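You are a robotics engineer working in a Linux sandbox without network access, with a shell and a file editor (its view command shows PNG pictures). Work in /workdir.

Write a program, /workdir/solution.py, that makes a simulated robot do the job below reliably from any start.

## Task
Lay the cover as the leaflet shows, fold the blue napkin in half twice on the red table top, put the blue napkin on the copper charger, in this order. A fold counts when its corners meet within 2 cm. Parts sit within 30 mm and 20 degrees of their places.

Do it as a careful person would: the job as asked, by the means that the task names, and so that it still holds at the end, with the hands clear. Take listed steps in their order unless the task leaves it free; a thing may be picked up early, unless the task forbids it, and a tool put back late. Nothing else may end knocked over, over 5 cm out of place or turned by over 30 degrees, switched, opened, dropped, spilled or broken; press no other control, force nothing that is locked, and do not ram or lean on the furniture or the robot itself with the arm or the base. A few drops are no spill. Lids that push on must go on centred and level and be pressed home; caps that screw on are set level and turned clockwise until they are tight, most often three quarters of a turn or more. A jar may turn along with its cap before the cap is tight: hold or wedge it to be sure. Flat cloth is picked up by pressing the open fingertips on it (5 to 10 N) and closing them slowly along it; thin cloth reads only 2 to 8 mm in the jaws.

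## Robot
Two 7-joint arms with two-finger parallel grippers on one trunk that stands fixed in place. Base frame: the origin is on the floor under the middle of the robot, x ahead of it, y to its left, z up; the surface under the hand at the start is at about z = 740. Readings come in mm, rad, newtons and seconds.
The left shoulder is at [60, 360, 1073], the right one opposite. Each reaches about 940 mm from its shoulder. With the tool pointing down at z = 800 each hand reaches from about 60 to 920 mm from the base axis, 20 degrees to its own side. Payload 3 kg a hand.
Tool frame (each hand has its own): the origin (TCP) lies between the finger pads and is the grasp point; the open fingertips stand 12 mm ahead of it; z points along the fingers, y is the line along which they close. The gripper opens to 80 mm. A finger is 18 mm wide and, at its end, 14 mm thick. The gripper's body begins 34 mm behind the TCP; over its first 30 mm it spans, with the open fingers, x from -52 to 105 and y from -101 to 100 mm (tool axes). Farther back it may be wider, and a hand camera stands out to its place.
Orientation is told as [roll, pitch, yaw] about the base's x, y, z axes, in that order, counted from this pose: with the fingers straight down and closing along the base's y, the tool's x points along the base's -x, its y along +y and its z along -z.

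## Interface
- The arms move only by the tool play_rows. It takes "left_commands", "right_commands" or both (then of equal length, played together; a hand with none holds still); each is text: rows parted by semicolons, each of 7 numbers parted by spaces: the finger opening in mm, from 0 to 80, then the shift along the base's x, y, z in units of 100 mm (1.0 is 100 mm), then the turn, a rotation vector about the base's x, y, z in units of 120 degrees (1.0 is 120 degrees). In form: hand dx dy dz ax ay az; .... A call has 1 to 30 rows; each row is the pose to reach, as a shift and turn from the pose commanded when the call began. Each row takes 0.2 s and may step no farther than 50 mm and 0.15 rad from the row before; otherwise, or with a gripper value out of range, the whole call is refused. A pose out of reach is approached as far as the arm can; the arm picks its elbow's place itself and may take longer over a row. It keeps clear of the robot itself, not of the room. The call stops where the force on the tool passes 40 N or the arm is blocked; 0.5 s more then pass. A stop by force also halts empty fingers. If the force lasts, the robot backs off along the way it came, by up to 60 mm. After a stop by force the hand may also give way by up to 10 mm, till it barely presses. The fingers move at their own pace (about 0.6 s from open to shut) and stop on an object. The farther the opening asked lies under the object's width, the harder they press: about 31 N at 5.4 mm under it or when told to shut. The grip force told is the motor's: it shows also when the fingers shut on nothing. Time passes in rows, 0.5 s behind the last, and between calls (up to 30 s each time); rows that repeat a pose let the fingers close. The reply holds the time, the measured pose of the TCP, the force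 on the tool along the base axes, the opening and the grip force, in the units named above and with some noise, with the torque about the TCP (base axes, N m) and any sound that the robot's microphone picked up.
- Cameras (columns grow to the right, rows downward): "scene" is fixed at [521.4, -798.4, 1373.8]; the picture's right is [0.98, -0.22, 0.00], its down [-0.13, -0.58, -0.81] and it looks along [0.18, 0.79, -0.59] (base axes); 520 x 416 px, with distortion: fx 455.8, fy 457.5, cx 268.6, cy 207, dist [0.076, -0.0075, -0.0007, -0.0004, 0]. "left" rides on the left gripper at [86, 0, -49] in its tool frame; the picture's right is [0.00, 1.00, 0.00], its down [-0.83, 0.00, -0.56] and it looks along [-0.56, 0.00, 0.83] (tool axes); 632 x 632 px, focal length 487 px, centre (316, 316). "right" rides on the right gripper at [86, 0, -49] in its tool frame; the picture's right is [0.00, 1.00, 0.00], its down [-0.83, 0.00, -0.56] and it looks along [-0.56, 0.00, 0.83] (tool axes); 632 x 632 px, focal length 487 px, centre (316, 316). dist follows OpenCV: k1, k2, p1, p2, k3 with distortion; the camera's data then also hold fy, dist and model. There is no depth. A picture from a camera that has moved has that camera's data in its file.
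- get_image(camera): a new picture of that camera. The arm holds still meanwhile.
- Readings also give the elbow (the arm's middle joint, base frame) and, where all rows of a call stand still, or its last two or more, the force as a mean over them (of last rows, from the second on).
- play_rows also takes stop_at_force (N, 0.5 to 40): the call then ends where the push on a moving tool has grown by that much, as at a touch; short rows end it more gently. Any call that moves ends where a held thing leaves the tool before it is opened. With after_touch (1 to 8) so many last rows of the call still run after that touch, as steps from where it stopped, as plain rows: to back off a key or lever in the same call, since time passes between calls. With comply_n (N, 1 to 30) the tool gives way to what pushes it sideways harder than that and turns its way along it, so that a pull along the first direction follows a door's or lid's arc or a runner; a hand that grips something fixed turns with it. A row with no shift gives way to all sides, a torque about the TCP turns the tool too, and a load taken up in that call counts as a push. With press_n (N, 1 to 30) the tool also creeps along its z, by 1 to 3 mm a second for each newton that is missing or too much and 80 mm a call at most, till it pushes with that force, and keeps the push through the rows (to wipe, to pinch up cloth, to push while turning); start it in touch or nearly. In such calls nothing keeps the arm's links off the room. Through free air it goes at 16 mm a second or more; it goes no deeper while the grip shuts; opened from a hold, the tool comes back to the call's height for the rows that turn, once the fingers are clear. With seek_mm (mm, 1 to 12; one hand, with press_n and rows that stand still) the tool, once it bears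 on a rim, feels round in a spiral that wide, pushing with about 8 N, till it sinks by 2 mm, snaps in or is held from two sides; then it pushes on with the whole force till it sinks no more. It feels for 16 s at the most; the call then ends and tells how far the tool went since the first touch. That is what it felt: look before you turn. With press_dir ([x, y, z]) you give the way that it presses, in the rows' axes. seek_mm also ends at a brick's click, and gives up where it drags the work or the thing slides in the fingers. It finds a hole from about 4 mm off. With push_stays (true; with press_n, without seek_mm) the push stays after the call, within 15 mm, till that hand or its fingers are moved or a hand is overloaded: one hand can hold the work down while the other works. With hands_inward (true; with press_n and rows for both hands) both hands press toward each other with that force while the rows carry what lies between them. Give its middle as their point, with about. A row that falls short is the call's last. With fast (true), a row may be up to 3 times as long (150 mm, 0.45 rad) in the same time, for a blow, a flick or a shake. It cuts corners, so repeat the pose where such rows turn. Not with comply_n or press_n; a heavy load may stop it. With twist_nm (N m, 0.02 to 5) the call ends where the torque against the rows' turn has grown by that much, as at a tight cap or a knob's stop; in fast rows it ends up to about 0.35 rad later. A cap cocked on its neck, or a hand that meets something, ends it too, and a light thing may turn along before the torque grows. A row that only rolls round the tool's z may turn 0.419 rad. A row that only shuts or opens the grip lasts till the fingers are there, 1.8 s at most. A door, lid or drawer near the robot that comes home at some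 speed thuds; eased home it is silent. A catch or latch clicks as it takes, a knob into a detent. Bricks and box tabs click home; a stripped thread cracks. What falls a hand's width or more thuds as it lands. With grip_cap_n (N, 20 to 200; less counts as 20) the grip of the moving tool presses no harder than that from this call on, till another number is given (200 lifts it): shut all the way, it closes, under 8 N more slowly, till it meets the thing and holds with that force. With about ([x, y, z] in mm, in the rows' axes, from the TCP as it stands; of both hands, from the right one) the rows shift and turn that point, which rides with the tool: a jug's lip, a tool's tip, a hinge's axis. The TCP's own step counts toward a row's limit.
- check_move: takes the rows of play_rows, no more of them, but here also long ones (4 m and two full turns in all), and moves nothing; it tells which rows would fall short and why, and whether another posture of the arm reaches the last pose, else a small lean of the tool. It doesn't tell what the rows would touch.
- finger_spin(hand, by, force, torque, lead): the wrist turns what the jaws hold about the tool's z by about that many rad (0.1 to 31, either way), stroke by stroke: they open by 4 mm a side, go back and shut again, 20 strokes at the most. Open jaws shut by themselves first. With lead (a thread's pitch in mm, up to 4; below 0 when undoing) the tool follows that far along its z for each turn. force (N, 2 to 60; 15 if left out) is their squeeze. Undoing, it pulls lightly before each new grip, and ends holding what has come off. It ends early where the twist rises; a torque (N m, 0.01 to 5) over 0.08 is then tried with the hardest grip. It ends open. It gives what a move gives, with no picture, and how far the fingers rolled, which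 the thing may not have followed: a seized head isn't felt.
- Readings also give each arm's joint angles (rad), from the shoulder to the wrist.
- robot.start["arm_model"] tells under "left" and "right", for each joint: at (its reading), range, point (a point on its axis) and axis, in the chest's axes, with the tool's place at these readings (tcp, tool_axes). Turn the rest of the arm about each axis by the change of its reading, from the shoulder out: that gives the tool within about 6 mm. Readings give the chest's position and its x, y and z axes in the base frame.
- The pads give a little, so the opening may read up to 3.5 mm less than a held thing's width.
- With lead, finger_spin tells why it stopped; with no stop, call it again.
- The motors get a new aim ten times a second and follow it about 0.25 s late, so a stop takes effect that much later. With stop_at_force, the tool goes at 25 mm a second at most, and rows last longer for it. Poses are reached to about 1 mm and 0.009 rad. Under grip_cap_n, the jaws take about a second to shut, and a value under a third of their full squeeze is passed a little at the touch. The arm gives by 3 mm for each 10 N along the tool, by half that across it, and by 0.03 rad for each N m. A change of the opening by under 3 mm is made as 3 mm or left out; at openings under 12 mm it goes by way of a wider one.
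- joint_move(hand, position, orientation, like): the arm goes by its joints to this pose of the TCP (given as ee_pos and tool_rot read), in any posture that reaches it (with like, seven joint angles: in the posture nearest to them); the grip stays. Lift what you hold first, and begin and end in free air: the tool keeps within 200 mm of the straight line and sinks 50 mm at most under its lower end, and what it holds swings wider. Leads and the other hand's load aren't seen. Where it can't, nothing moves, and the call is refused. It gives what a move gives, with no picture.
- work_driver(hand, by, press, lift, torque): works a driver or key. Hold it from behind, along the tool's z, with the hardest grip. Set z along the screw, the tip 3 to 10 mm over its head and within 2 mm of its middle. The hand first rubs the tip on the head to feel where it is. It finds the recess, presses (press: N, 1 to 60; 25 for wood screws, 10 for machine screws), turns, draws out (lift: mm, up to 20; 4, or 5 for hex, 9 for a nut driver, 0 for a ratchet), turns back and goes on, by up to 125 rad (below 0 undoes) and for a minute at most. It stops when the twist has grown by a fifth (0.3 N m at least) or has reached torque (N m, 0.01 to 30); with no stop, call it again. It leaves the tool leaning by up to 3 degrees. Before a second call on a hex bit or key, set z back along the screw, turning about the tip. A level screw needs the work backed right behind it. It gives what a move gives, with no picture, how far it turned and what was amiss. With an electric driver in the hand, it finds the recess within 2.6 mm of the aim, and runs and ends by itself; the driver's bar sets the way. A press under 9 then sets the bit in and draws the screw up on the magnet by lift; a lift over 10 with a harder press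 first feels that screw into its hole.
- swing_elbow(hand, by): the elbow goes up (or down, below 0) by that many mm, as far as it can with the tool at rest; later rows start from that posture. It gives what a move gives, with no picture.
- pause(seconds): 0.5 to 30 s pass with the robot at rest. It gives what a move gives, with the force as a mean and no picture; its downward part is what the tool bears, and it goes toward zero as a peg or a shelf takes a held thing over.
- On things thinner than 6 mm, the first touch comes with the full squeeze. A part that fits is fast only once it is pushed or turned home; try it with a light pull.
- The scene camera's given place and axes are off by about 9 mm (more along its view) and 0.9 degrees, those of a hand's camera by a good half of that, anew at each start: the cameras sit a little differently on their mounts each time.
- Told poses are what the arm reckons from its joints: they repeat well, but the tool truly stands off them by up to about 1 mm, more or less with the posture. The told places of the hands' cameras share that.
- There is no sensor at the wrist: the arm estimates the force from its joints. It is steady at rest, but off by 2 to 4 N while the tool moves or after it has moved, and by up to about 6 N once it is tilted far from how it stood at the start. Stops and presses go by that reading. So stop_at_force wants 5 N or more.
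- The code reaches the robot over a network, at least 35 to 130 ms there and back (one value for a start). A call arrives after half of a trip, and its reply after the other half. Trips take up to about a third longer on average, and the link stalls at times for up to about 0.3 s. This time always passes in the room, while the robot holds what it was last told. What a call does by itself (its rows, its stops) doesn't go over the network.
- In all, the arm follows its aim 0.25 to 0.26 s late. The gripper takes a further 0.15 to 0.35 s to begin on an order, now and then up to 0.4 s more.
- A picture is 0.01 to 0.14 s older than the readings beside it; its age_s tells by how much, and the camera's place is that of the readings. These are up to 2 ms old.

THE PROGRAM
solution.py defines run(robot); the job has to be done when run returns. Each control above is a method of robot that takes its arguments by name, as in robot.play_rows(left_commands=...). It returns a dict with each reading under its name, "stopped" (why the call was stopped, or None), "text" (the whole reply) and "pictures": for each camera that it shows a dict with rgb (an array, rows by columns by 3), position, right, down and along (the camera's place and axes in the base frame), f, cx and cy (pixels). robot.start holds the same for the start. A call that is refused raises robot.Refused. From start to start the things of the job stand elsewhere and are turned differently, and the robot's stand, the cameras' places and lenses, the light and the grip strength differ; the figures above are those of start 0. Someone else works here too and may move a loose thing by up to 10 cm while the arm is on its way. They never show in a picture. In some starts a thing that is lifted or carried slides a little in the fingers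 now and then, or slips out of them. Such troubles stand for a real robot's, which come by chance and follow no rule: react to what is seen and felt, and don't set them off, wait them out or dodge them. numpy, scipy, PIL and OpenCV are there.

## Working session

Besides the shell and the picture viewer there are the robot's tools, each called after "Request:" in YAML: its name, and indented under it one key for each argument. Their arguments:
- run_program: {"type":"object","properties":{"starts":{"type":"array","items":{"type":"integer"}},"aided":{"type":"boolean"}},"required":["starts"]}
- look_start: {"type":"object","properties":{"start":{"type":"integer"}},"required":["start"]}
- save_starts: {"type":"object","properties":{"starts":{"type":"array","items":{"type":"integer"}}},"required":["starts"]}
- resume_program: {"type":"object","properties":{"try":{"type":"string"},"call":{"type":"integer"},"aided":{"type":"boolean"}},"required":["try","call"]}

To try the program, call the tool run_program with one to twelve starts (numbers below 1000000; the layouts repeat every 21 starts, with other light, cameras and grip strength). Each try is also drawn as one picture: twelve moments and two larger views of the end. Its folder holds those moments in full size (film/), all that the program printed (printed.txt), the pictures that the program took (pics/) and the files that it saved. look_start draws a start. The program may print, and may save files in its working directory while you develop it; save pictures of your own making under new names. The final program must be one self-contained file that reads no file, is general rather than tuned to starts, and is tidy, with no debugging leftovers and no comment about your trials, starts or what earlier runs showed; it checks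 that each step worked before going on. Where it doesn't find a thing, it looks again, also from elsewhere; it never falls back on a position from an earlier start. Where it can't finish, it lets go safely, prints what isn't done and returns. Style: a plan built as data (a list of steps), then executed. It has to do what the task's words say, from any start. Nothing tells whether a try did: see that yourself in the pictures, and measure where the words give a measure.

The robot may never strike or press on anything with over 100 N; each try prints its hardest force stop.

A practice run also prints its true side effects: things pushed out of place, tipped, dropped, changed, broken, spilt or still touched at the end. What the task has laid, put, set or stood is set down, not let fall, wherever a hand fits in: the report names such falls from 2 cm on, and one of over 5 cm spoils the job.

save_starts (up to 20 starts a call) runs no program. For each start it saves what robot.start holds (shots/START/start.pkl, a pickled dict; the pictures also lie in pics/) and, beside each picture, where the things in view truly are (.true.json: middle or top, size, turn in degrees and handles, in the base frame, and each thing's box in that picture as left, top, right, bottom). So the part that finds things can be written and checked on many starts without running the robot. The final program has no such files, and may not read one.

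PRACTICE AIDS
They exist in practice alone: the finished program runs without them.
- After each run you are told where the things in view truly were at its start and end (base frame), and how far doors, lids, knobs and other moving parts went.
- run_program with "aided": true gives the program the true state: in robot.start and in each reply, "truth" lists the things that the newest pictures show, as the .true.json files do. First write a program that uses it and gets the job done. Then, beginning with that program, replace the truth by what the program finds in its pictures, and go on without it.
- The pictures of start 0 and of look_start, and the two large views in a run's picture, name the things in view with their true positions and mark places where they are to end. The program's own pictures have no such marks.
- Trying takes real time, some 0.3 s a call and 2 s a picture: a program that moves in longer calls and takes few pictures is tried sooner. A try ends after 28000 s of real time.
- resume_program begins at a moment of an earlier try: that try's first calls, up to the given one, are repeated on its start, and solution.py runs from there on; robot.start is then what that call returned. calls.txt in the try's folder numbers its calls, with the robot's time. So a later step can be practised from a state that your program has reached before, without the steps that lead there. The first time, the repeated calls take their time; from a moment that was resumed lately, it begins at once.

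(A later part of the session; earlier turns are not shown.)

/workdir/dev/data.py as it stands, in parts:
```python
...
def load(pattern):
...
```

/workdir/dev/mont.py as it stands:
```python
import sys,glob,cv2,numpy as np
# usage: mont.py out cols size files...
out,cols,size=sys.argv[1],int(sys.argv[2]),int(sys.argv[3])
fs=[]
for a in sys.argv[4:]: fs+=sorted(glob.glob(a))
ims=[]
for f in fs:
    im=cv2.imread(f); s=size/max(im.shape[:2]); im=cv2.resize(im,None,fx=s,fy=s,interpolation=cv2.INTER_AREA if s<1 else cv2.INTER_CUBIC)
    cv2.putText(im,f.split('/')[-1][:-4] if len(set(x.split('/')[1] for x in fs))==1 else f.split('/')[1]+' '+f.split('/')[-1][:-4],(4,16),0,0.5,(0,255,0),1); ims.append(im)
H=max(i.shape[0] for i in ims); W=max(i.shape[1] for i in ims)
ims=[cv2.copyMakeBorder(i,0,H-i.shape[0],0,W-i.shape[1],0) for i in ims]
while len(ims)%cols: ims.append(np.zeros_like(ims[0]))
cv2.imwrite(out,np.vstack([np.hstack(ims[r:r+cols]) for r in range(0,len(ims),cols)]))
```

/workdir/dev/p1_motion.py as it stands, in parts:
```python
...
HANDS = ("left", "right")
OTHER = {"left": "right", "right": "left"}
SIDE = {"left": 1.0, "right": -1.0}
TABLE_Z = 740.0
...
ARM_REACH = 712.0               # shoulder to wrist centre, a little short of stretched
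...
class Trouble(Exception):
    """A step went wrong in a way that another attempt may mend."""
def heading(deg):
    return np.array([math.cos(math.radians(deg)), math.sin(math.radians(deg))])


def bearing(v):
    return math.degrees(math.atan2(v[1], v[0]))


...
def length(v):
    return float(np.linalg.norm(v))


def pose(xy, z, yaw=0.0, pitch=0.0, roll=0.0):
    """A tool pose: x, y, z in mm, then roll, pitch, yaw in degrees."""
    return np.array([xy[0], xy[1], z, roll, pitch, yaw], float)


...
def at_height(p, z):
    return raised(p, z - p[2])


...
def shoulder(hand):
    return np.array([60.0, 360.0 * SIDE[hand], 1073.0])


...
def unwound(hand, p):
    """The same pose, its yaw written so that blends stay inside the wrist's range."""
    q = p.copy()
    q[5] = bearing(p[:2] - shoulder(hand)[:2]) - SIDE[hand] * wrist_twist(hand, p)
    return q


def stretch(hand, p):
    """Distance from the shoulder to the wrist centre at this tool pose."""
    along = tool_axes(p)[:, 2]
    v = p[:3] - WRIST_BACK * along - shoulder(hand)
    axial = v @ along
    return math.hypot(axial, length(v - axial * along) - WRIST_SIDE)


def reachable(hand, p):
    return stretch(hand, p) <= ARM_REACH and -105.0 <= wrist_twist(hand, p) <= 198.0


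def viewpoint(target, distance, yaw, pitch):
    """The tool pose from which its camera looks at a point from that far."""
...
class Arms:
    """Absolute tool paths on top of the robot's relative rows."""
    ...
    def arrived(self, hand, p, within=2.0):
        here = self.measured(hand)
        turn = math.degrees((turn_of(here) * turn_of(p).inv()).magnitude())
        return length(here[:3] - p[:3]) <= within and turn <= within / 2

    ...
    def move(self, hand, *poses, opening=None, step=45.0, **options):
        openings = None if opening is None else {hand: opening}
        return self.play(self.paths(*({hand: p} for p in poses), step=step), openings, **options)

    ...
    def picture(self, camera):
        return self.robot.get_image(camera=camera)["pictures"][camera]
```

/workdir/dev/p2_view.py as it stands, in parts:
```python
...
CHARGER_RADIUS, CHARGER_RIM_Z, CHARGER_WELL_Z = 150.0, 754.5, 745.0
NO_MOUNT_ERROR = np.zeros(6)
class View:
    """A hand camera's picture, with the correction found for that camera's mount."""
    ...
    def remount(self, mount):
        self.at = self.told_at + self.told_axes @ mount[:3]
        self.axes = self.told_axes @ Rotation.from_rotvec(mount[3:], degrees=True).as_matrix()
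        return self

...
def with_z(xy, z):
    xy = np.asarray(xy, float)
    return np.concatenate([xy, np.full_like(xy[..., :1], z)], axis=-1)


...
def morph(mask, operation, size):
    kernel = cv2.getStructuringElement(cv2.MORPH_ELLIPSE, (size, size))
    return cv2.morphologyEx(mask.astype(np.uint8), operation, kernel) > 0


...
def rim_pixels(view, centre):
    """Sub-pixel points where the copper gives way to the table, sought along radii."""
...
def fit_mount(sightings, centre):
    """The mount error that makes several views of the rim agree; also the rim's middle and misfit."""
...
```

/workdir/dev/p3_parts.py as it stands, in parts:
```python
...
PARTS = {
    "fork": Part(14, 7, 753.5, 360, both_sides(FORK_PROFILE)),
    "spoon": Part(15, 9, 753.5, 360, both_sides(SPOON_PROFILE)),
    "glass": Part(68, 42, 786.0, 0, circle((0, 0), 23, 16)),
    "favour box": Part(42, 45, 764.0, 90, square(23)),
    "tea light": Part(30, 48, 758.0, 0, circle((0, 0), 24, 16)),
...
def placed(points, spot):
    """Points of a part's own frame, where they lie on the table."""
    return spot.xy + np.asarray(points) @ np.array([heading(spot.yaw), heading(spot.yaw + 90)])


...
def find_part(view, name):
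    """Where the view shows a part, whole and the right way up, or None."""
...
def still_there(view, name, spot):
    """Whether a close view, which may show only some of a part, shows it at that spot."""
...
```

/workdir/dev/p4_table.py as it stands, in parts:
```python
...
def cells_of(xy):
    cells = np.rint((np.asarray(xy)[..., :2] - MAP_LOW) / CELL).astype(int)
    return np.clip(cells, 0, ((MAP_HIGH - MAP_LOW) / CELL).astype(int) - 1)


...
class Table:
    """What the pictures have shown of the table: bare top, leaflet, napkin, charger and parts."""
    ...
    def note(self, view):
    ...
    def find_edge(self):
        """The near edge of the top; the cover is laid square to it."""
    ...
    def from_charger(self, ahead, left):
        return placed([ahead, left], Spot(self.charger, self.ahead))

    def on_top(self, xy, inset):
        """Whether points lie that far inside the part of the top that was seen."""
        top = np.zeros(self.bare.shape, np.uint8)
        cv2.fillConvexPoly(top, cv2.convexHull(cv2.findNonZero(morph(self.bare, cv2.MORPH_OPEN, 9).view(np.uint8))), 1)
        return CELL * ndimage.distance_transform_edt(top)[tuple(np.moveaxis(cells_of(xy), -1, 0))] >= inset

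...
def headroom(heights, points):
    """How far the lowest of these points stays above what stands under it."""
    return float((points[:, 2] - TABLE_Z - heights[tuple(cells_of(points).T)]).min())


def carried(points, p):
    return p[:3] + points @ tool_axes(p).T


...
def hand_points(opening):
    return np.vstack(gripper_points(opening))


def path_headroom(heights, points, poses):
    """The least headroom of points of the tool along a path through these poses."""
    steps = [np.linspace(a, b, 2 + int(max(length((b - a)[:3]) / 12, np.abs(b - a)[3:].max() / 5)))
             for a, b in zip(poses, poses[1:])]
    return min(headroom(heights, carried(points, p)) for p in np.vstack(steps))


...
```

View /workdir/start0/pics/000_scene.png

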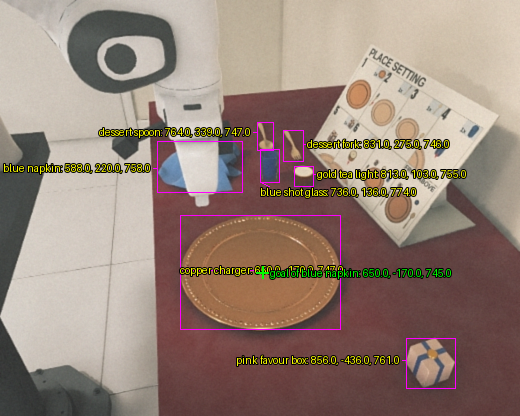

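```bash
cd /workdir && python3 - <<'E'
import json,glob
for i in range(20):
    T={t['name']:t for c in ('scene','left','right') for t in json.load(open(f'shots/{i}/pics/000_{c}.true.json'))['things']}
    s=''
    for n in ['dessert fork','dessert spoon','blue shot glass','pink favour box','gold tea light','leaflet']:
        if n in T: s+=' %s(%d,%d,%d)'%(n.split()[-1][:2],*T[n]['centre'][:2],T[n]['yaw'])
    print(i,T['copper charger']['centre'][1],s, T.get('leaflet',{}).get('size'))
E
python3 tmp/plan.py 7 9 13 15 18 3 0
```

```text
0 -170.0  fo(831,275,-92) sp(764,339,-94) gl(736,136,-62) bo(856,-436,-82) li(813,103,-95) None
1 -170.0  fo(843,246,-92) sp(742,292,-111) gl(712,145,-82) bo(890,-281,-88) li(766,45,-119) None
2 -170.0  fo(859,298,-75) sp(742,292,-87) gl(748,29,-87) bo(903,-400,-60) li(810,65,-94) le(998,-30,-99) [420.0, 193.0, 265.0]
3 -170.0  fo(827,272,-92) sp(762,301,-85) gl(733,30,-76) bo(939,-376,-44) li(699,106,-110) le(1014,5,-101) [420.0, 193.0, 265.0]
4 -170.0  fo(796,271,-73) sp(718,260,-85) gl(716,117,-95) bo(706,-463,-112) li(817,105,-66) None
5 -170.0  fo(852,237,-87) sp(757,200,-102) gl(735,31,-129) bo(850,-357,-91) li(828,59,-71) None
6 -170.0  fo(851,334,-79) sp(769,304,-81) gl(712,153,-67) bo(817,-429,-48) li(795,77,-83) None
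7 -70.0  fo(855,374,-95) sp(741,402,-103) gl(840,229,-97) bo(871,-311,-49) li(731,202,-123) None
8 -170.0  fo(826,331,-89) sp(746,268,-106) gl(713,27,-128) bo(733,-426,-62) li(781,112,-70) None
9 -170.0  fo(776,347,-97) sp(710,324,-91) gl(752,75,-93) bo(811,-431,-98) li(834,27,-100) None
10 -170.0  fo(872,289,-83) sp(760,275,-99) gl(713,51,-63) bo(866,-407,-70) li(797,51,-92) le(1000,-81,-99) [420.0, 193.0, 265.0]
11 -170.0  fo(902,306,-121) sp(773,303,-95) gl(764,153,-60) bo(729,-399,-93) li(748,47,-88) le(1017,-13,-95) [420.0, 193.0, 265.0]
12 -170.0  fo(841,216,-107) sp(721,243,-83) gl(703,57,-76) bo(738,-407,-91) li(803,58,-71) None
13 -170.0  fo(850,287,-96) sp(761,247,-101) gl(680,106,-60) bo(670,-462,-80) li(842,-21,-86) None
14 -270.0  fo(823,237,-71) sp(727,195,-85) gl(734,10,-78) bo(896,-380,-64) li(732,-69,-70) None
15 -70.0  fo(820,270,-93) sp(899,374,-91) gl(742,152,-56) bo(687,-308,-95) li(821,135,-104) le(1004,-42,-95) [420.0, 193.0, 265.0]
16 -170.0  fo(818,240,-72) sp(730,326,-83) gl(734,144,-102) bo(872,-389,-56) li(762,44,-114) None
17 -270.0  fo(882,181,-104) sp(756,203,-93) gl(702,33,-123) bo(801,-474,-84) li(785,-49,-119) le(1002,-268,-88) [420.0, 193.0, 265.0]
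18 -170.0  fo(851,291,-96) sp(746,280,-112) gl(709,79,-62) bo(845,-295,-75) li(863,-77,-85) None
19 -170.0  fo(845,333,-72) sp(725,281,-84) gl(820,122,-116) bo(777,-384,-53) li(701,106,-86) None
7 1s fo:l c42 r7 p0 tw96/-23 | sp:l c87 r0 p30 tw-73/132 | gl:l c14 r0 p0 tw5/13->525,75 | gl:r c0 r0 p0 tw16/18 | fa:r c88 r0 p30 tw127/150 | !!no way to bring the tea light to its place
9 3s fo:l c19 r0 p0 tw95/-31 | gl:l c36 r0 p-10 tw22/5->875,225 | sp:l c6 r0 p0 tw87/-24->675,75 | sp:r c4 r0 p0 tw-35/0 | gl:l c36 r0 p-10 tw5/20->525,-25 | gl:r c0 r0 p0 tw24/26 | fa:r c63 r0 p-20 tw87/66 | !!no way to bring the tea light to its place
13 9s fo:l c65 r7 p0 tw92/-32 | gl:r c32 r0 p-10 tw68/14->875,-350 | sp:l c7 r0 p0 tw91/-24->675,75 | sp:r c4 r0 p0 tw-35/0 | gl:r c29 r0 p-10 tw14/26 | !!no way to bring the favour box to its place | te:r c83 r0 p30 tw171/136
15 2s fo:l c19 r0 p0 tw86/-23 | sp:l c207 r-13 p30 tw-103/132 | gl:r c57 r0 p-20 tw8/3 | fa:r c125 r0 p30 tw80/150 | !!no way to bring the tea light to its place
18 4s fo:l c41 r7 p0 tw91/-31 | gl:l c35 r0 p-10 tw21/13->850,125 | sp:l c7 r0 p0 tw105/-24->675,75 | sp:r c4 r0 p0 tw-35/0 | fa:r c32 r0 p-10 tw10/16->875,-375 | gl:l c35 r0 p-10 tw13/20->525,-25 | gl:r c0 r0 p0 tw24/26 | fa:r c88 r0 p-10 tw1/-23 | !!no way to bring the tea light to its place
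3 5s gl:r c6 r0 p0 tw14/23->800,-475 | fo:l c23 r0 p0 tw85/-31 | te:l c0 r0 p0 tw23/26->750,125 | sp:l c42 r0 p0 tw79/-25->650,75 | sp:r c40 r0 p0 tw-35/0 | gl:r c0 r0 p0 tw23/26 | fa:r c151 r-18 p38 tw137/156 | te:r c55 r0 p-20 tw-5/1
0 2s fo:l c26 r0 p0 tw85/-31 | sp:l c34 r0 p10 tw-87/155->675,75 | sp:r c37 r0 p10 tw144/179 | gl:r c45 r0 p-15 tw8/26 | fa:r c49 r0 p-15 tw13/-23 | te:l c29 r0 p10 tw161/20->675,75 | te:r c41 r0 p-10 tw54/1
```

```bash
cd /workdir && cat > dev/p5_cell.py <<'E'


# ---------------------------------------------------------------- looking and getting about

TRAVEL_Z = 880.0
REST = {hand: pose((430, 430 * SIDE[hand]), 1050) for hand in HANDS}
# Views of the charger: distance, yaw against the arm's direction, offset of the point looked at.
RIM_VIEWS = ((380, 35, 0), (470, 0, 0), (200, 0, 130), (380, -30, 0), (340, -70, 0), (220, -60, 130))
# Points to look at, ahead of and left of the charger.
OVERVIEW = ((90, 500), (90, 250), (90, 20), (90, -230))
OUTSKIRTS = ((-60, 420), (-60, 680), (220, 620), (220, 350), (200, 0), (-40, 0), (200, -330), (-60, -330))


class Workplace:
    """The arms, their cameras and what they have shown of the table."""

    def __init__(self, robot):
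        self.arms, self.table = Arms(robot), Table()
        self.mounts = {hand: NO_MOUNT_ERROR for hand in HANDS}

    def view(self, hand):
        return View(self.arms.picture(hand), self.mounts[hand])

    def go(self, hand, *poses, **options):
        stopped = self.arms.move(hand, *poses, **options)
        if stopped or not self.arms.arrived(hand, poses[-1], 6.0):
            raise Trouble("the %s hand did not get there (%s)" % (hand, stopped or "out of reach"))

    def way_to(self, hand, p):
        """Poses that take the empty hand to p over everything on the table."""
        here, p = self.arms.aim[hand], unwound(hand, p)
        ends = [at_height(q, max(q[2], TRAVEL_Z)) for q in (here, p)]
        if self.table.edge is not None:
            heights, points = self.table.heights(8.0), hand_points(80.0)
            inside = [pose((min(q[0], self.table.charger[0] + 30), q[1]), max(q[2], TRAVEL_Z + 40), q[5]) for q in ends]
            if path_headroom(heights, points, ends) < 10:
                ends = [ends[0], *inside, ends[1]]
        return [*ends, p]

    def travel(self, hand, p, opening=80.0):
        self.rest(OTHER[hand])
        self.go(hand, *self.way_to(hand, p), opening=opening)

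    def rest(self, *hands):
        for hand in hands:
            if not self.arms.arrived(hand, REST[hand], 10.0):
                self.go(hand, *self.way_to(hand, REST[hand]))

    def vantage(self, hand, target, distance, yaw, pitches):
        """A safe pose within reach from which the hand's camera looks at the target, or None."""
        heights = None if self.table.edge is None else self.table.heights(15.0)
        for pitch in pitches:
            p = unwound(hand, viewpoint(target, distance, yaw, pitch))
            room = math.inf if heights is None else headroom(heights, carried(hand_points(80.0), p))
            if stretch(hand, p) < ARM_REACH - 8 and reachable(hand, p) and room > 20 and p[2] > TABLE_Z + 90:
                return p
        return None

    def look_at(self, xy, distance, hand=None, swing=0.0, pitches=(15, 0, -12, -22)):
        """A view of that point of the table, by the nearer hand unless one is named."""
        for h in [hand] if hand else sorted(HANDS, key=lambda h: length(xy - shoulder(h)[:2])):
            yaw = swing + 0.6 * bearing(xy - shoulder(h)[:2])
            p = self.vantage(h, with_z(xy, TABLE_Z), distance, yaw, pitches)
            if p is not None:
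                self.travel(h, p)
                return self.view(h)
        return None

    def take_stock(self, view):
        """Enters all that a view shows; returns the names of the parts found in it."""
        self.table.note(view)
        found = set()
        for name in PARTS:
            spot = find_part(view, name)
            if spot is not None:
                self.table.spots[name] = spot
                found.add(name)
            elif name in self.table.spots and not still_there(view, name, self.table.spots[name]):
                del self.table.spots[name]
        return found

    def find_charger(self):
        searches = [lambda h=h: self.view(h) for h in HANDS[::-1]]
        searches += [lambda y=y: self.look_at(np.array([650.0, y]), 480) for y in (-150, 150, -400, 400)]
        for search in searches:
            view = search()
            found = view and find_charger(view)
            if found:
                return found[0]
        raise Trouble("the charger is not to be seen")

    def calibrate(self, hand, centre):
        """Finds how this hand's camera sits on its mount; returns the charger's middle and the views."""
        outward, views = bearing(centre - shoulder(hand)[:2]), []
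        for distance, swing, offset in RIM_VIEWS:
            yaw = outward + SIDE[hand] * swing
            p = self.vantage(hand, with_z(centre - offset * heading(yaw), CHARGER_RIM_Z), distance, yaw,
                             (15, 0, -12, -22) if distance > 400 else (0, -12, -22))
            if p is not None:
                self.travel(hand, p)
                views.append(self.view(hand))
                found = None if offset else find_charger(views[-1])
                centre = found[0] if found else centre
        for _ in range(2):
            sightings = [(view, rim_pixels(view, centre)) for view in views]
            sightings = [(view, rim) for view, rim in sightings if len(rim) >= 25]
            if len(sightings) < 3:
                raise Trouble("too few views of the charger's rim")
            mount, centre, misfit = fit_mount(sightings, centre)
            views = [view.remount(mount) for view in views]
        if misfit > 1.5:
            raise Trouble("the views of the charger's rim disagree")
        self.mounts[hand] = mount
        return centre, views

    def survey(self):
        centre, centres = self.find_charger(), []
        for hand in HANDS[::-1]:
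            centre, views = self.calibrate(hand, centre)
            centres.append(centre)
            for view in views:
                self.table.note(view)
        self.table.charger = np.mean(centres, axis=0)
        for point in OVERVIEW:
            view = self.look_at(self.table.from_charger(*point), 480)
            if view:
                self.take_stock(view)
        if not self.table.find_edge():
            raise Trouble("the table's edge is not to be seen")
E
cat > dev/e6.py <<'E'


import pickle
def run(robot):
    w = Workplace(robot)
    w.survey()
    t = w.table
    print('t', w.arms.reply['clock'], 'charger', t.charger.round(1), 'ahead %.2f edge %.1f' % (t.ahead, t.edge), {h: m.round(1).tolist() for h, m in w.mounts.items()})
    print({n: (s.xy.round(1).tolist(), round(s.yaw, 1)) for n, s in t.spots.items()})
    pickle.dump((vars(t) | {'spots': {n: tuple(s) for n, s in t.spots.items()}}, w.mounts), open('table.pkl', 'wb'))
E
cat > mk.sh <<'E'
#!/bin/sh
cd /workdir/dev && cat "$@" > ../solution.py && python3 -m py_compile ../solution.py && wc -l ../solution.py
E
chmod +x mk.sh; ./mk.sh p1_motion.py p2_view.py p3_parts.py p4_table.py p5_cell.py e6.py
```

```text
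928 ../solution.py
```

Request:
run_program:
  starts: [14]
  aided: true

```text
start 14: the program ran to its end; ended at 45 s after 34 calls; force stops 0; side effects: none; picture: runs/009_start14/film.png
truly, at the start (base frame, mm): dessert fork middle [823.0, 237.0, 746.0], turned -71.0 degrees; dessert spoon middle [727.0, 195.0, 747.0], turned -85.0 degrees; blue shot glass middle [734.0, 10.0, 774.0], turned -78.0 degrees; pink favour box middle [896.0, -380.0, 761.0], turned -64.0 degrees; gold tea light middle [732.0, -69.0, 755.0], turned -70.0 degrees; blue napkin middle [588.0, 120.0, 758.0], its own corners [[619.0, 205.0, 742.0], [673.0, 74.0, 741.0], [638.0, 4.0, 741.0], [505.0, 128.0, 741.0]], 29% lying open; red table top top [810.0, -100.0, 740.0], turned -90.0 degrees; cover charger top [650.0, -270.0, 745.0], turned -90.0 degrees; copper charger middle [650.0, -270.0, 747.0], turned -90.0 degrees
truly, at the end (base frame, mm): dessert fork middle [823.0, 237.0, 746.0], turned -71.0 degrees; dessert spoon middle [727.0, 195.0, 747.0], turned -85.0 degrees; blue shot glass middle [734.0, 10.0, 774.0], turned -78.0 degrees; pink favour box middle [896.0, -380.0, 761.0], turned -64.0 degrees; gold tea light middle [732.0, -69.0, 755.0], turned -70.0 degrees; blue napkin middle [588.0, 120.0, 758.0], its own corners [[619.0, 205.0, 742.0], [673.0, 74.0, 741.0], [638.0, 4.0, 741.0], [505.0, 128.0, 741.0]], 29% lying open; red table top top [810.0, -100.0, 740.0], turned -90.0 degrees; cover charger top [650.0, -270.0, 745.0], turned -90.0 degrees; copper charger middle [650.0, -270.0, 747.0], turned -90.0 degrees
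t 44.9 charger [ 650.6 -270.1] ahead -0.07 edge -198.8 {'left': [-4.6, 2.8, 8.1, 0.4, 0.4, -0.7], 'right': [-4.7, 4.1, -2.2, 0.5, 0.3, 0.1]}
{'fork': ([822.0, 239.2], -71.3), 'spoon': ([728.7, 192.5], -84.5), 'glass': ([734.6, 8.0], 0.0), 'tea light': ([732.0, -70.0], 0.0)}
```

```bash
cd /workdir && ls runs/009_start14/pics | head -50; cat runs/009_start14/pics/*_left.json | head -c 600; python3 dev/mont.py tmp/a.png 6 260 'runs/009_start14/pics/*_right.png' 'runs/009_start14/pics/*_left.png'
```

```text
000_left.json
000_left.png
000_right.json
000_right.png
000_scene.json
000_scene.png
001_right.json
001_right.png
004_right.json
004_right.png
007_right.json
007_right.png
009_right.json
009_right.png
011_right.json
011_right.png
014_right.json
014_right.png
016_right.json
016_right.png
020_left.json
020_left.png
022_left.json
022_left.png
024_left.json
024_left.png
027_left.json
027_left.png
029_left.json
029_left.png
032_left.json
032_left.png
036_right.json
036_right.png
038_right.json
038_right.png
040_right.json
040_right.png
{"position": [426.1, 199.4, 1100.9], "right": [-0.0004, 1.0, -0.0002], "down": [0.8277, 0.0004, 0.5612], "along": [0.5612, 0.0001, -0.8277], "f": 487.3, "cx": 316.0, "cy": 316.0, "age_s": 0.104}{"position": [441.1, -227.3, 1068.8], "right": [0.2029, 0.9792, -0.0039], "down": [0.8108, -0.1657, 0.5613], "along": [0.549, -0.117, -0.8276], "f": 487.3, "cx": 316.0, "cy": 316.0, "age_s": 0.1}{"position": [468.2, -73.6, 1142.6], "right": [0.7296, 0.6839, 0.0025], "down": [0.5654, -0.6052, 0.5605], "along": [0.3849, -0.4074, -0.8281], "f": 487.3, "cx": 316.0, "cy": 316.0, "age_s": 0.1}{"position": [48
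```

View /workdir/tmp/a.png

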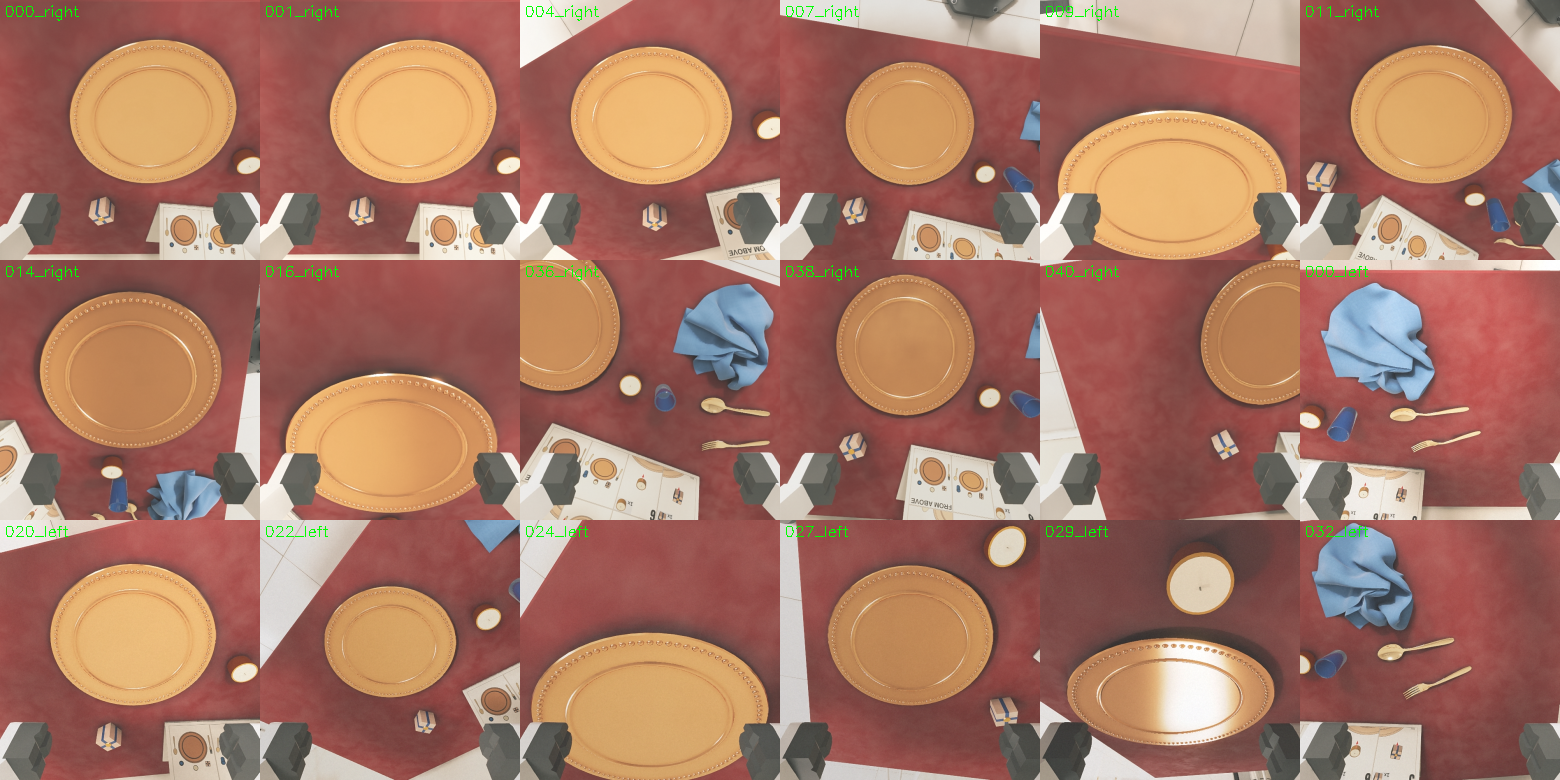

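```bash
cd /workdir && python3 - <<'E'
s=open('dev/p5_cell.py').read()
s=s.replace('''OVERVIEW = ((90, 500), (90, 250), (90, 20), (90, -230))
OUTSKIRTS = ((-60, 420), (-60, 680), (220, 620), (220, 350), (200, 0), (-40, 0), (200, -330), (-60, -330))
''','''OVERVIEW = ((110, 500), (110, 260), (130, 20), (130, -220))
SEARCH = [(ahead, left) for ahead in (220, 60, -100) for left in range(-360, 760, 180)]
''')
s+='''
    def search(self, name, near):
        """Looks the table over for a part, beginning near that point."""
        points = sorted((self.table.from_charger(*point) for point in SEARCH), key=lambda xy: length(xy - near))
        for xy in [near] + points:
            view = self.look_at(xy, 380)
            if view and name in self.take_stock(view):
                return
        raise Trouble("the %s is not to be seen" % name)

    def hint(self):
        """The middle of a small patch of the top that is neither bare nor accounted for."""
        table = self.table
        odd = table.seen & ~table.bare & (table.heights(10.0) <= 0) & table.on_top(table.points, 20)
        labels, count = ndimage.label(morph(odd, cv2.MORPH_OPEN, 5))
        if count == 0:
            return table.charger
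        return table.points[labels == np.argmax(np.bincount(labels.ravel())[1:]) + 1].mean(axis=0)
'''
s=s.replace('''            raise Trouble("the table's edge is not to be seen")
''','''            raise Trouble("the table's edge is not to be seen")
        for name in PARTS:
            if name not in self.table.spots:
                self.search(name, self.hint())
''')
open('dev/p5_cell.py','w').write(s)
E
./mk.sh p1_motion.py p2_view.py p3_parts.py p4_table.py p5_cell.py e6.py
```

```text
949 ../solution.py
```

Request:
run_program:
  starts: [7,9,13,15,18,3,17,11]
  aided: true

```text
start 7: the program ran to its end; ended at 46 s after 36 calls; force stops 0; side effects: none; picture: runs/010_start7/film.png
truly, at the start (base frame, mm): dessert fork middle [855.0, 374.0, 746.0], turned -95.0 degrees; dessert spoon middle [741.0, 402.0, 747.0], turned -103.0 degrees; blue shot glass middle [840.0, 229.0, 774.0], turned -97.0 degrees; pink favour box middle [871.0, -311.0, 761.0], turned -49.0 degrees; gold tea light middle [731.0, 202.0, 755.0], turned -123.0 degrees; blue napkin middle [588.0, 320.0, 758.0], its own corners [[619.0, 405.0, 742.0], [673.0, 274.0, 741.0], [638.0, 204.0, 741.0], [505.0, 328.0, 741.0]], 29% lying open; red table top top [810.0, 100.0, 740.0], turned -90.0 degrees; cover charger top [650.0, -70.0, 745.0], turned -90.0 degrees; copper charger middle [650.0, -70.0, 747.0], turned -90.0 degrees
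truly, at the end (base frame, mm): dessert fork middle [855.0, 374.0, 746.0], turned -95.0 degrees; dessert spoon middle [741.0, 402.0, 747.0], turned -103.0 degrees; blue shot glass middle [840.0, 229.0, 774.0], turned -97.0 degrees; pink favour box middle [871.0, -311.0, 761.0], turned -49.0 degrees; gold tea light middle [731.0, 202.0, 755.0], turned -123.0 degrees; blue napkin middle [588.0, 320.0, 758.0], its own corners [[619.0, 405.0, 742.0], [673.0, 274.0, 741.0], [638.0, 204.0, 741.0], [505.0, 328.0, 741.0]], 29% lying open; red table top top [810.0, 100.0, 740.0], turned -90.0 degrees; cover charger top [650.0, -70.0, 745.0], turned -90.0 degrees; copper charger middle [650.0, -70.0, 747.0], turned -90.0 degrees
t 46.0 charger [649.9 -69. ] ahead -0.03 edge -197.9 {'left': [-2.4, 5.5, 0.1, 0.4, 0.5, 0.5], 'right': [2.8, 5.7, 5.2, 0.1, -0.1, 0.3]}
{'fork': ([854.8, 372.7], -95.5), 'spoon': ([741.4, 401.4], -102.5), 'glass': ([840.4, 228.8], 0.0), 'tea light': ([731.0, 204.0], 0.0), 'favour box': ([871.4, -309.3], np.float64(41.1))}

start 9: the program ran to its end; ended at 47 s after 36 calls; force stops 0; side effects: none; picture: runs/010_start9/film.png
truly, at the start (base frame, mm): dessert fork middle [776.0, 347.0, 746.0], turned -97.0 degrees; dessert spoon middle [710.0, 324.0, 747.0], turned -91.0 degrees; blue shot glass middle [752.0, 75.0, 774.0], turned -93.0 degrees; pink favour box middle [811.0, -431.0, 761.0], turned -98.0 degrees; gold tea light middle [834.0, 27.0, 755.0], turned -100.0 degrees; blue napkin middle [588.0, 220.0, 758.0], its own corners [[619.0, 304.0, 742.0], [673.0, 174.0, 741.0], [638.0, 104.0, 741.0], [505.0, 228.0, 741.0]], 29% lying open; red table top top [810.0, 0.0, 740.0], turned -90.0 degrees; cover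 charger top [650.0, -170.0, 745.0], turned -90.0 degrees; copper charger middle [650.0, -170.0, 747.0], turned -90.0 degrees
truly, at the end (base frame, mm): dessert fork middle [776.0, 347.0, 746.0], turned -97.0 degrees; dessert spoon middle [710.0, 324.0, 747.0], turned -91.0 degrees; blue shot glass middle [752.0, 75.0, 774.0], turned -93.0 degrees; pink favour box middle [811.0, -431.0, 761.0], turned -98.0 degrees; gold tea light middle [834.0, 27.0, 755.0], turned -100.0 degrees; blue napkin middle [588.0, 220.0, 758.0], its own corners [[619.0, 304.0, 742.0], [673.0, 174.0, 741.0], [638.0, 104.0, 741.0], [505.0, 228.0, 741.0]], 29% lying open; red table top top [810.0, 0.0, 740.0], turned -90.0 degrees; cover charger top [650.0, -170.0, 745.0], turned -90.0 degrees; copper charger middle [650.0, -170.0, 747.0], turned -90.0 degrees
t 46.6 charger [ 650.8 -170.9] ahead -0.19 edge -199.2 {'left': [4.5, -0.2, -3.3, 0.2, 0.1, 0.1], 'right': [-4.4, 7.5, 14.5, 0.2, 0.1, -0.0]}
{'fork': ([776.4, 346.4], -96.9), 'spoon': ([711.7, 323.5], -90.6), 'tea light': ([836.0, 26.0], 0.0), 'glass': ([754.4, 73.8], 0.0), 'favour box': ([813.4, -432.4], np.float64(-7.6))}

start 13: the program ran to its end; ended at 46 s after 36 calls; force stops 0; side effects: none; picture: runs/010_start13/film.png
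truly, at the start (base frame, mm): dessert fork middle [850.0, 287.0, 746.0], turned -96.0 degrees; dessert spoon middle [761.0, 247.0, 747.0], turned -101.0 degrees; blue shot glass middle [680.0, 106.0, 774.0], turned -60.0 degrees; pink favour box middle [670.0, -462.0, 761.0], turned -80.0 degrees; gold tea light middle [842.0, -21.0, 755.0], turned -86.0 degrees; blue napkin middle [588.0, 220.0, 758.0], its own corners [[619.0, 304.0, 742.0], [673.0, 174.0, 741.0], [638.0, 104.0, 741.0], [505.0, 228.0, 741.0]], 29% lying open; red table top top [810.0, 0.0, 740.0], turned -90.0 degrees; cover charger top [650.0, -170.0, 745.0], turned -90.0 degrees; copper charger middle [650.0, -170.0, 747.0], turned -90.0 degrees
truly, at the end (base frame, mm): dessert fork middle [850.0, 287.0, 746.0], turned -96.0 degrees; dessert spoon middle [761.0, 247.0, 747.0], turned -101.0 degrees; blue shot glass middle [680.0, 106.0, 774.0], turned -60.0 degrees; pink favour box middle [670.0, -462.0, 761.0], turned -80.0 degrees; gold tea light middle [842.0, -21.0, 755.0], turned -86.0 degrees; blue napkin middle [588.0, 220.0, 758.0], its own corners [[619.0, 304.0, 742.0], [673.0, 174.0, 741.0], [638.0, 104.0, 741.0], [505.0, 228.0, 741.0]], 29% lying open; red table top top [810.0, 0.0, 740.0], turned -90.0 degrees; cover charger top [650.0, -170.0, 745.0], turned -90.0 degrees; copper charger middle [650.0, -170.0, 747.0], turned -90.0 degrees
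t 46.0 charger [ 649. -170.] ahead -0.34 edge -200.4 {'left': [-5.7, 1.1, -6.7, 0.1, 0.3, -0.4], 'right': [8.1, 8.3, -1.2, -0.2, -0.5, -0.2]}
{'fork': ([848.7, 285.7], -95.9), 'spoon': ([761.4, 245.5], -100.4), 'glass': ([682.5, 106.7], 0.0), 'tea light': ([841.0, -20.0], 0.0), 'favour box': ([670.2, -460.8], np.float64(10.2))}

start 15: the program ran to its end; ended at 55 s after 39 calls; force stops 0; side effects: none; picture: runs/010_start15/film.png
truly, at the start (base frame, mm): dessert fork middle [820.0, 270.0, 746.0], turned -93.0 degrees; dessert spoon middle [899.0, 374.0, 747.0], turned -91.0 degrees; blue shot glass middle [742.0, 152.0, 774.0], turned -56.0 degrees; pink favour box middle [687.0, -308.0, 761.0], turned -95.0 degrees; gold tea light middle [821.0, 135.0, 755.0], turned -104.0 degrees; blue napkin middle [588.0, 320.0, 758.0], its own corners [[619.0, 404.0, 742.0], [673.0, 274.0, 741.0], [638.0, 204.0, 741.0], [505.0, 328.0, 741.0]], 29% lying open; red table top top [810.0, 100.0, 740.0], turned -90.0 degrees; cover charger top [650.0, -70.0, 745.0], turned -90.0 degrees; copper charger middle [650.0, -70.0, 747.0], turned -90.0 degrees; leaflet middle [1004.0, -42.0, 873.0], turned -95.0 degrees
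truly, at the end (base frame, mm): dessert fork middle [820.0, 270.0, 746.0], turned -93.0 degrees; dessert spoon middle [899.0, 374.0, 747.0], turned -91.0 degrees; blue shot glass middle [742.0, 152.0, 774.0], turned -56.0 degrees; pink favour box middle [687.0, -308.0, 761.0], turned -95.0 degrees; gold tea light middle [821.0, 135.0, 755.0], turned -104.0 degrees; blue napkin middle [588.0, 320.0, 758.0], its own corners [[619.0, 404.0, 742.0], [673.0, 274.0, 741.0], [638.0, 204.0, 741.0], [505.0, 328.0, 741.0]], 29% lying open; red table top top [810.0, 100.0, 740.0], turned -90.0 degrees; cover charger top [650.0, -70.0, 745.0], turned -90.0 degrees
t 54.8 charger [650.8 -70.7] ahead -0.07 edge -198.9 {'left': [3.7, 1.7, 8.7, 0.4, -0.1, 0.1], 'right': [4.1, 0.9, -3.3, -0.2, -0.1, 0.1]}
{'fork': ([822.4, 269.6], -92.9), 'glass': ([742.0, 150.2], 0.0), 'tea light': ([821.0, 134.2], 0.0), 'favour box': ([689.0, -309.9], np.float64(-5.2)), 'spoon': ([902.6, 374.0], -90.0)}

start 18: the program ran to its end; ended at 65 s after 47 calls; force stops 0; side effects: none; picture: runs/010_start18/film.png
truly, at the start (base frame, mm): dessert fork middle [851.0, 291.0, 746.0], turned -96.0 degrees; dessert spoon middle [746.0, 280.0, 747.0], turned -112.0 degrees; blue shot glass middle [709.0, 79.0, 774.0], turned -62.0 degrees; pink favour box middle [845.0, -295.0, 761.0], turned -75.0 degrees; gold tea light middle [863.0, -77.0, 755.0], turned -85.0 degrees; blue napkin middle [588.0, 220.0, 758.0], its own corners [[619.0, 304.0, 742.0], [673.0, 174.0, 741.0], [638.0, 104.0, 741.0], [505.0, 228.0, 741.0]], 29% lying open; red table top top [810.0, 0.0, 740.0], turned -90.0 degrees; cover charger top [650.0, -170.0, 745.0], turned -90.0 degrees; copper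 charger middle [650.0, -170.0, 747.0], turned -90.0 degrees
truly, at the end (base frame, mm): dessert fork middle [851.0, 291.0, 746.0], turned -96.0 degrees; dessert spoon middle [746.0, 280.0, 747.0], turned -112.0 degrees; blue shot glass middle [709.0, 79.0, 774.0], turned -62.0 degrees; pink favour box middle [845.0, -295.0, 761.0], turned -75.0 degrees; gold tea light middle [863.0, -77.0, 755.0], turned -85.0 degrees; blue napkin middle [588.0, 220.0, 758.0], its own corners [[619.0, 304.0, 742.0], [673.0, 174.0, 741.0], [638.0, 104.0, 741.0], [505.0, 228.0, 741.0]], 29% lying open; red table top top [810.0, 0.0, 740.0], turned -90.0 degrees; cover charger top [650.0, -170.0, 745.0], turned -90.0 degrees; copper charger middle [650.0, -170.0, 747.0], turned -90.0 degrees; leaflet middle [1015.0, -51.0, 873.0], turned -93.0 degrees
t 64.6 charger [ 650.3 -169.6] ahead -0.14 edge -198.7 {'left': [1.0, 6.0, -0.7, 0.2, 0.0, -0.1], 'right': [-3.2, 4.3, 5.9, 0.4, -0.2, -0.2]}
{'fork': ([850.3, 290.3], -95.8), 'spoon': ([746.0, 278.4], -112.1), 'favour box': ([847.3, -293.5], np.float64(15.0)), 'tea light': ([864.0, -77.0], 0.0), 'glass': ([710.3, 78.2], 0.0)}

start 3: the program ran to its end; ended at 48 s after 36 calls; force stops 0; side effects: none; picture: runs/010_start3/film.png
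truly, at the start (base frame, mm): dessert fork middle [827.0, 272.0, 746.0], turned -92.0 degrees; dessert spoon middle [762.0, 301.0, 747.0], turned -85.0 degrees; blue shot glass middle [733.0, 30.0, 774.0], turned -76.0 degrees; pink favour box middle [939.0, -376.0, 761.0], turned -44.0 degrees; gold tea light middle [699.0, 106.0, 755.0], turned -110.0 degrees; blue napkin middle [588.0, 220.0, 758.0], its own corners [[619.0, 304.0, 742.0], [673.0, 174.0, 741.0], [638.0, 104.0, 741.0], [505.0, 228.0, 741.0]], 29% lying open; red table top top [810.0, 0.0, 740.0], turned -90.0 degrees; cover charger top [650.0, -170.0, 745.0], turned -90.0 degrees; copper charger middle [650.0, -170.0, 747.0], turned -90.0 degrees; leaflet middle [1014.0, 5.0, 873.0], turned -101.0 degrees
truly, at the end (base frame, mm): dessert fork middle [827.0, 272.0, 746.0], turned -92.0 degrees; dessert spoon middle [762.0, 301.0, 747.0], turned -85.0 degrees; blue shot glass middle [733.0, 30.0, 774.0], turned -76.0 degrees; pink favour box middle [939.0, -376.0, 761.0], turned -44.0 degrees; gold tea light middle [699.0, 106.0, 755.0], turned -110.0 degrees; blue napkin middle [588.0, 220.0, 758.0], its own corners [[619.0, 304.0, 742.0], [673.0, 174.0, 741.0], [638.0, 104.0, 741.0], [505.0, 228.0, 741.0]], 29% lying open; red table top top [810.0, 0.0, 740.0], turned -90.0 degrees; cover charger top [650.0, -170.0, 745.0], turned -90.0 degrees; copper charger middle [650.0, -170.0, 747.0], turned -90.0 degrees
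t 48.1 charger [ 649.7 -169.3] ahead -0.21 edge -198.3 {'left': [4.2, 7.4, 8.5, 1.0, -0.0, 0.1], 'right': [-0.4, -0.9, 4.3, 0.6, -0.6, -0.1]}
{'fork': ([826.8, 272.4], -91.7), 'spoon': ([762.9, 302.0], -84.0), 'tea light': ([701.0, 106.0], 0.0), 'glass': ([733.5, 30.6], 0.0), 'favour box': ([939.0, -375.0], np.float64(-44.0))}

start 17: the program ran to its end; ended at 47 s after 34 calls; force stops 0; side effects: none; picture: runs/010_start17/film.png
truly, at the start (base frame, mm): dessert fork middle [882.0, 181.0, 746.0], turned -104.0 degrees; dessert spoon middle [756.0, 203.0, 747.0], turned -93.0 degrees; blue shot glass middle [702.0, 33.0, 774.0], turned -123.0 degrees; pink favour box middle [801.0, -474.0, 761.0], turned -84.0 degrees; gold tea light middle [785.0, -49.0, 755.0], turned -119.0 degrees; blue napkin middle [588.0, 120.0, 758.0], its own corners [[619.0, 204.0, 742.0], [673.0, 74.0, 741.0], [638.0, 4.0, 741.0], [505.0, 128.0, 741.0]], 29% lying open; red table top top [810.0, -100.0, 740.0], turned -90.0 degrees; cover charger top [650.0, -270.0, 745.0], turned -90.0 degrees; copper charger middle [650.0, -270.0, 747.0], turned -90.0 degrees; leaflet middle [1002.0, -268.0, 873.0], turned -88.0 degrees
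truly, at the end (base frame, mm): dessert fork middle [882.0, 181.0, 746.0], turned -104.0 degrees; dessert spoon middle [756.0, 203.0, 747.0], turned -93.0 degrees; blue shot glass middle [702.0, 33.0, 774.0], turned -123.0 degrees; pink favour box middle [801.0, -474.0, 761.0], turned -84.0 degrees; gold tea light middle [785.0, -49.0, 755.0], turned -119.0 degrees; blue napkin middle [588.0, 120.0, 758.0], its own corners [[619.0, 204.0, 742.0], [673.0, 74.0, 741.0], [638.0, 4.0, 741.0], [505.0, 128.0, 741.0]], 29% lying open; red table top top [810.0, -100.0, 740.0], turned -90.0 degrees; cover charger top [650.0, -270.0, 745.0], turned -90.0 degrees; copper charger middle [650.0, -270.0, 747.0], turned -90.0 degrees
t 47.0 charger [ 650.1 -269.3] ahead -0.14 edge -198.7 {'left': [-4.0, 7.9, 3.8, -0.1, -0.3, 0.3], 'right': [2.9, 0.1, -8.6, 0.3, -0.2, -0.1]}
{'fork': ([880.2, 181.7], -104.0), 'spoon': ([757.8, 201.4], -91.9), 'glass': ([702.9, 32.9], 0.0), 'tea light': ([785.0, -49.1], 0.0), 'favour box': ([802.5, -473.3], np.float64(6.1))}

start 11: the program ran to its end; ended at 45 s after 36 calls; force stops 0; side effects: none; picture: runs/010_start11/film.png
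truly, at the start (base frame, mm): dessert fork middle [902.0, 306.0, 746.0], turned -121.0 degrees; dessert spoon middle [773.0, 303.0, 747.0], turned -95.0 degrees; blue shot glass middle [764.0, 153.0, 774.0], turned -60.0 degrees; pink favour box middle [729.0, -399.0, 761.0], turned -93.0 degrees; gold tea light middle [748.0, 47.0, 755.0], turned -88.0 degrees; blue napkin middle [588.0, 220.0, 758.0], its own corners [[619.0, 304.0, 742.0], [673.0, 174.0, 741.0], [638.0, 104.0, 741.0], [505.0, 228.0, 741.0]], 29% lying open; red table top top [810.0, 0.0, 740.0], turned -90.0 degrees; cover charger top [650.0, -170.0, 745.0], turned -90.0 degrees; copper charger middle [650.0, -170.0, 747.0], turned -90.0 degrees; leaflet middle [1017.0, -13.0, 873.0], turned -95.0 degrees
truly, at the end (base frame, mm): dessert fork middle [902.0, 306.0, 746.0], turned -121.0 degrees; dessert spoon middle [773.0, 303.0, 747.0], turned -95.0 degrees; blue shot glass middle [764.0, 153.0, 774.0], turned -60.0 degrees; pink favour box middle [729.0, -399.0, 761.0], turned -93.0 degrees; gold tea light middle [748.0, 47.0, 755.0], turned -88.0 degrees; blue napkin middle [588.0, 220.0, 758.0], its own corners [[619.0, 304.0, 742.0], [673.0, 174.0, 741.0], [638.0, 104.0, 741.0], [505.0, 228.0, 741.0]], 29% lying open; red table top top [810.0, 0.0, 740.0], turned -90.0 degrees; cover charger top [650.0, -170.0, 745.0], turned -90.0 degrees; copper charger middle [650.0, -170.0, 747.0], turned -90.0 degrees
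t 45.0 charger [ 648.7 -170.7] ahead -0.35 edge -200.1 {'left': [-0.6, 3.1, 2.7, 0.4, 0.7, -0.3], 'right': [-3.2, 2.5, -6.2, 0.0, 0.1, -0.5]}
{'fork': ([899.4, 304.9], -120.8), 'spoon': ([773.4, 301.0], -94.0), 'glass': ([763.6, 151.6], 0.0), 'tea light': ([747.0, 46.0], 0.0), 'favour box': ([728.9, -399.1], np.float64(-3.1))}
```

```bash
cd /workdir && wc -l dev/p*.py && cat > tmp/tabs.py <<'E'
import time
exec(''.join(open('dev/'+f+'.py').read() for f in ['p1_motion','p2_view','p3_parts','p4_table','data']))
def tables(pat='runs/0*/table.pkl'):
    out={}
    for f in sorted(glob.glob(pat)):
        d,m=pickle.load(open(f,'rb')); t=Table(); vars(t).update(d); t.spots={n:Spot(*s) for n,s in t.spots.items()}
        if len(t.spots)==5: out[int(f.split('start')[1].split('/')[0])]=t
    return dict(sorted(out.items()))
COVER={'fork':(-20,184),'spoon':(-20,-189),'glass':(149,-140),'favour box':(159,129),'tea light':(194,0)}
E
cat > tmp/maps.py <<'E'
exec(open('tmp/tabs.py').read())
ims=[]
for i,t in tables().items():
    h=t.heights(3.0)
    im=np.zeros(h.shape+(3,),np.uint8); im[t.seen]=(70,70,70); im[t.bare]=(0,0,140)
    im[...,1]=np.maximum(im[...,1],np.where(h>0,np.clip(100+h,0,255),0))
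    for n,c in COVER.items():
        cv2.polylines(im,[cells_of(placed(PARTS[n].outline,Spot(t.from_charger(*c),0)))[:,::-1].astype(np.int32)],True,(255,255,255))
    im=np.ascontiguousarray(im[::-1,::-1][40:380,40:680]); cv2.putText(im,str(i),(5,20),0,0.7,(255,255,255),2); ims.append(im)
while len(ims)%2: ims.append(ims[0]*0)
cv2.imwrite('tmp/a.png',np.vstack([np.hstack(ims[k:k+2]) for k in range(0,len(ims),2)]))
E
python3 tmp/maps.py
```

```text
  180 dev/p1_motion.py
  155 dev/p2_view.py
  177 dev/p3_parts.py
  277 dev/p4_table.py
  150 dev/p5_cell.py
  939 total
```

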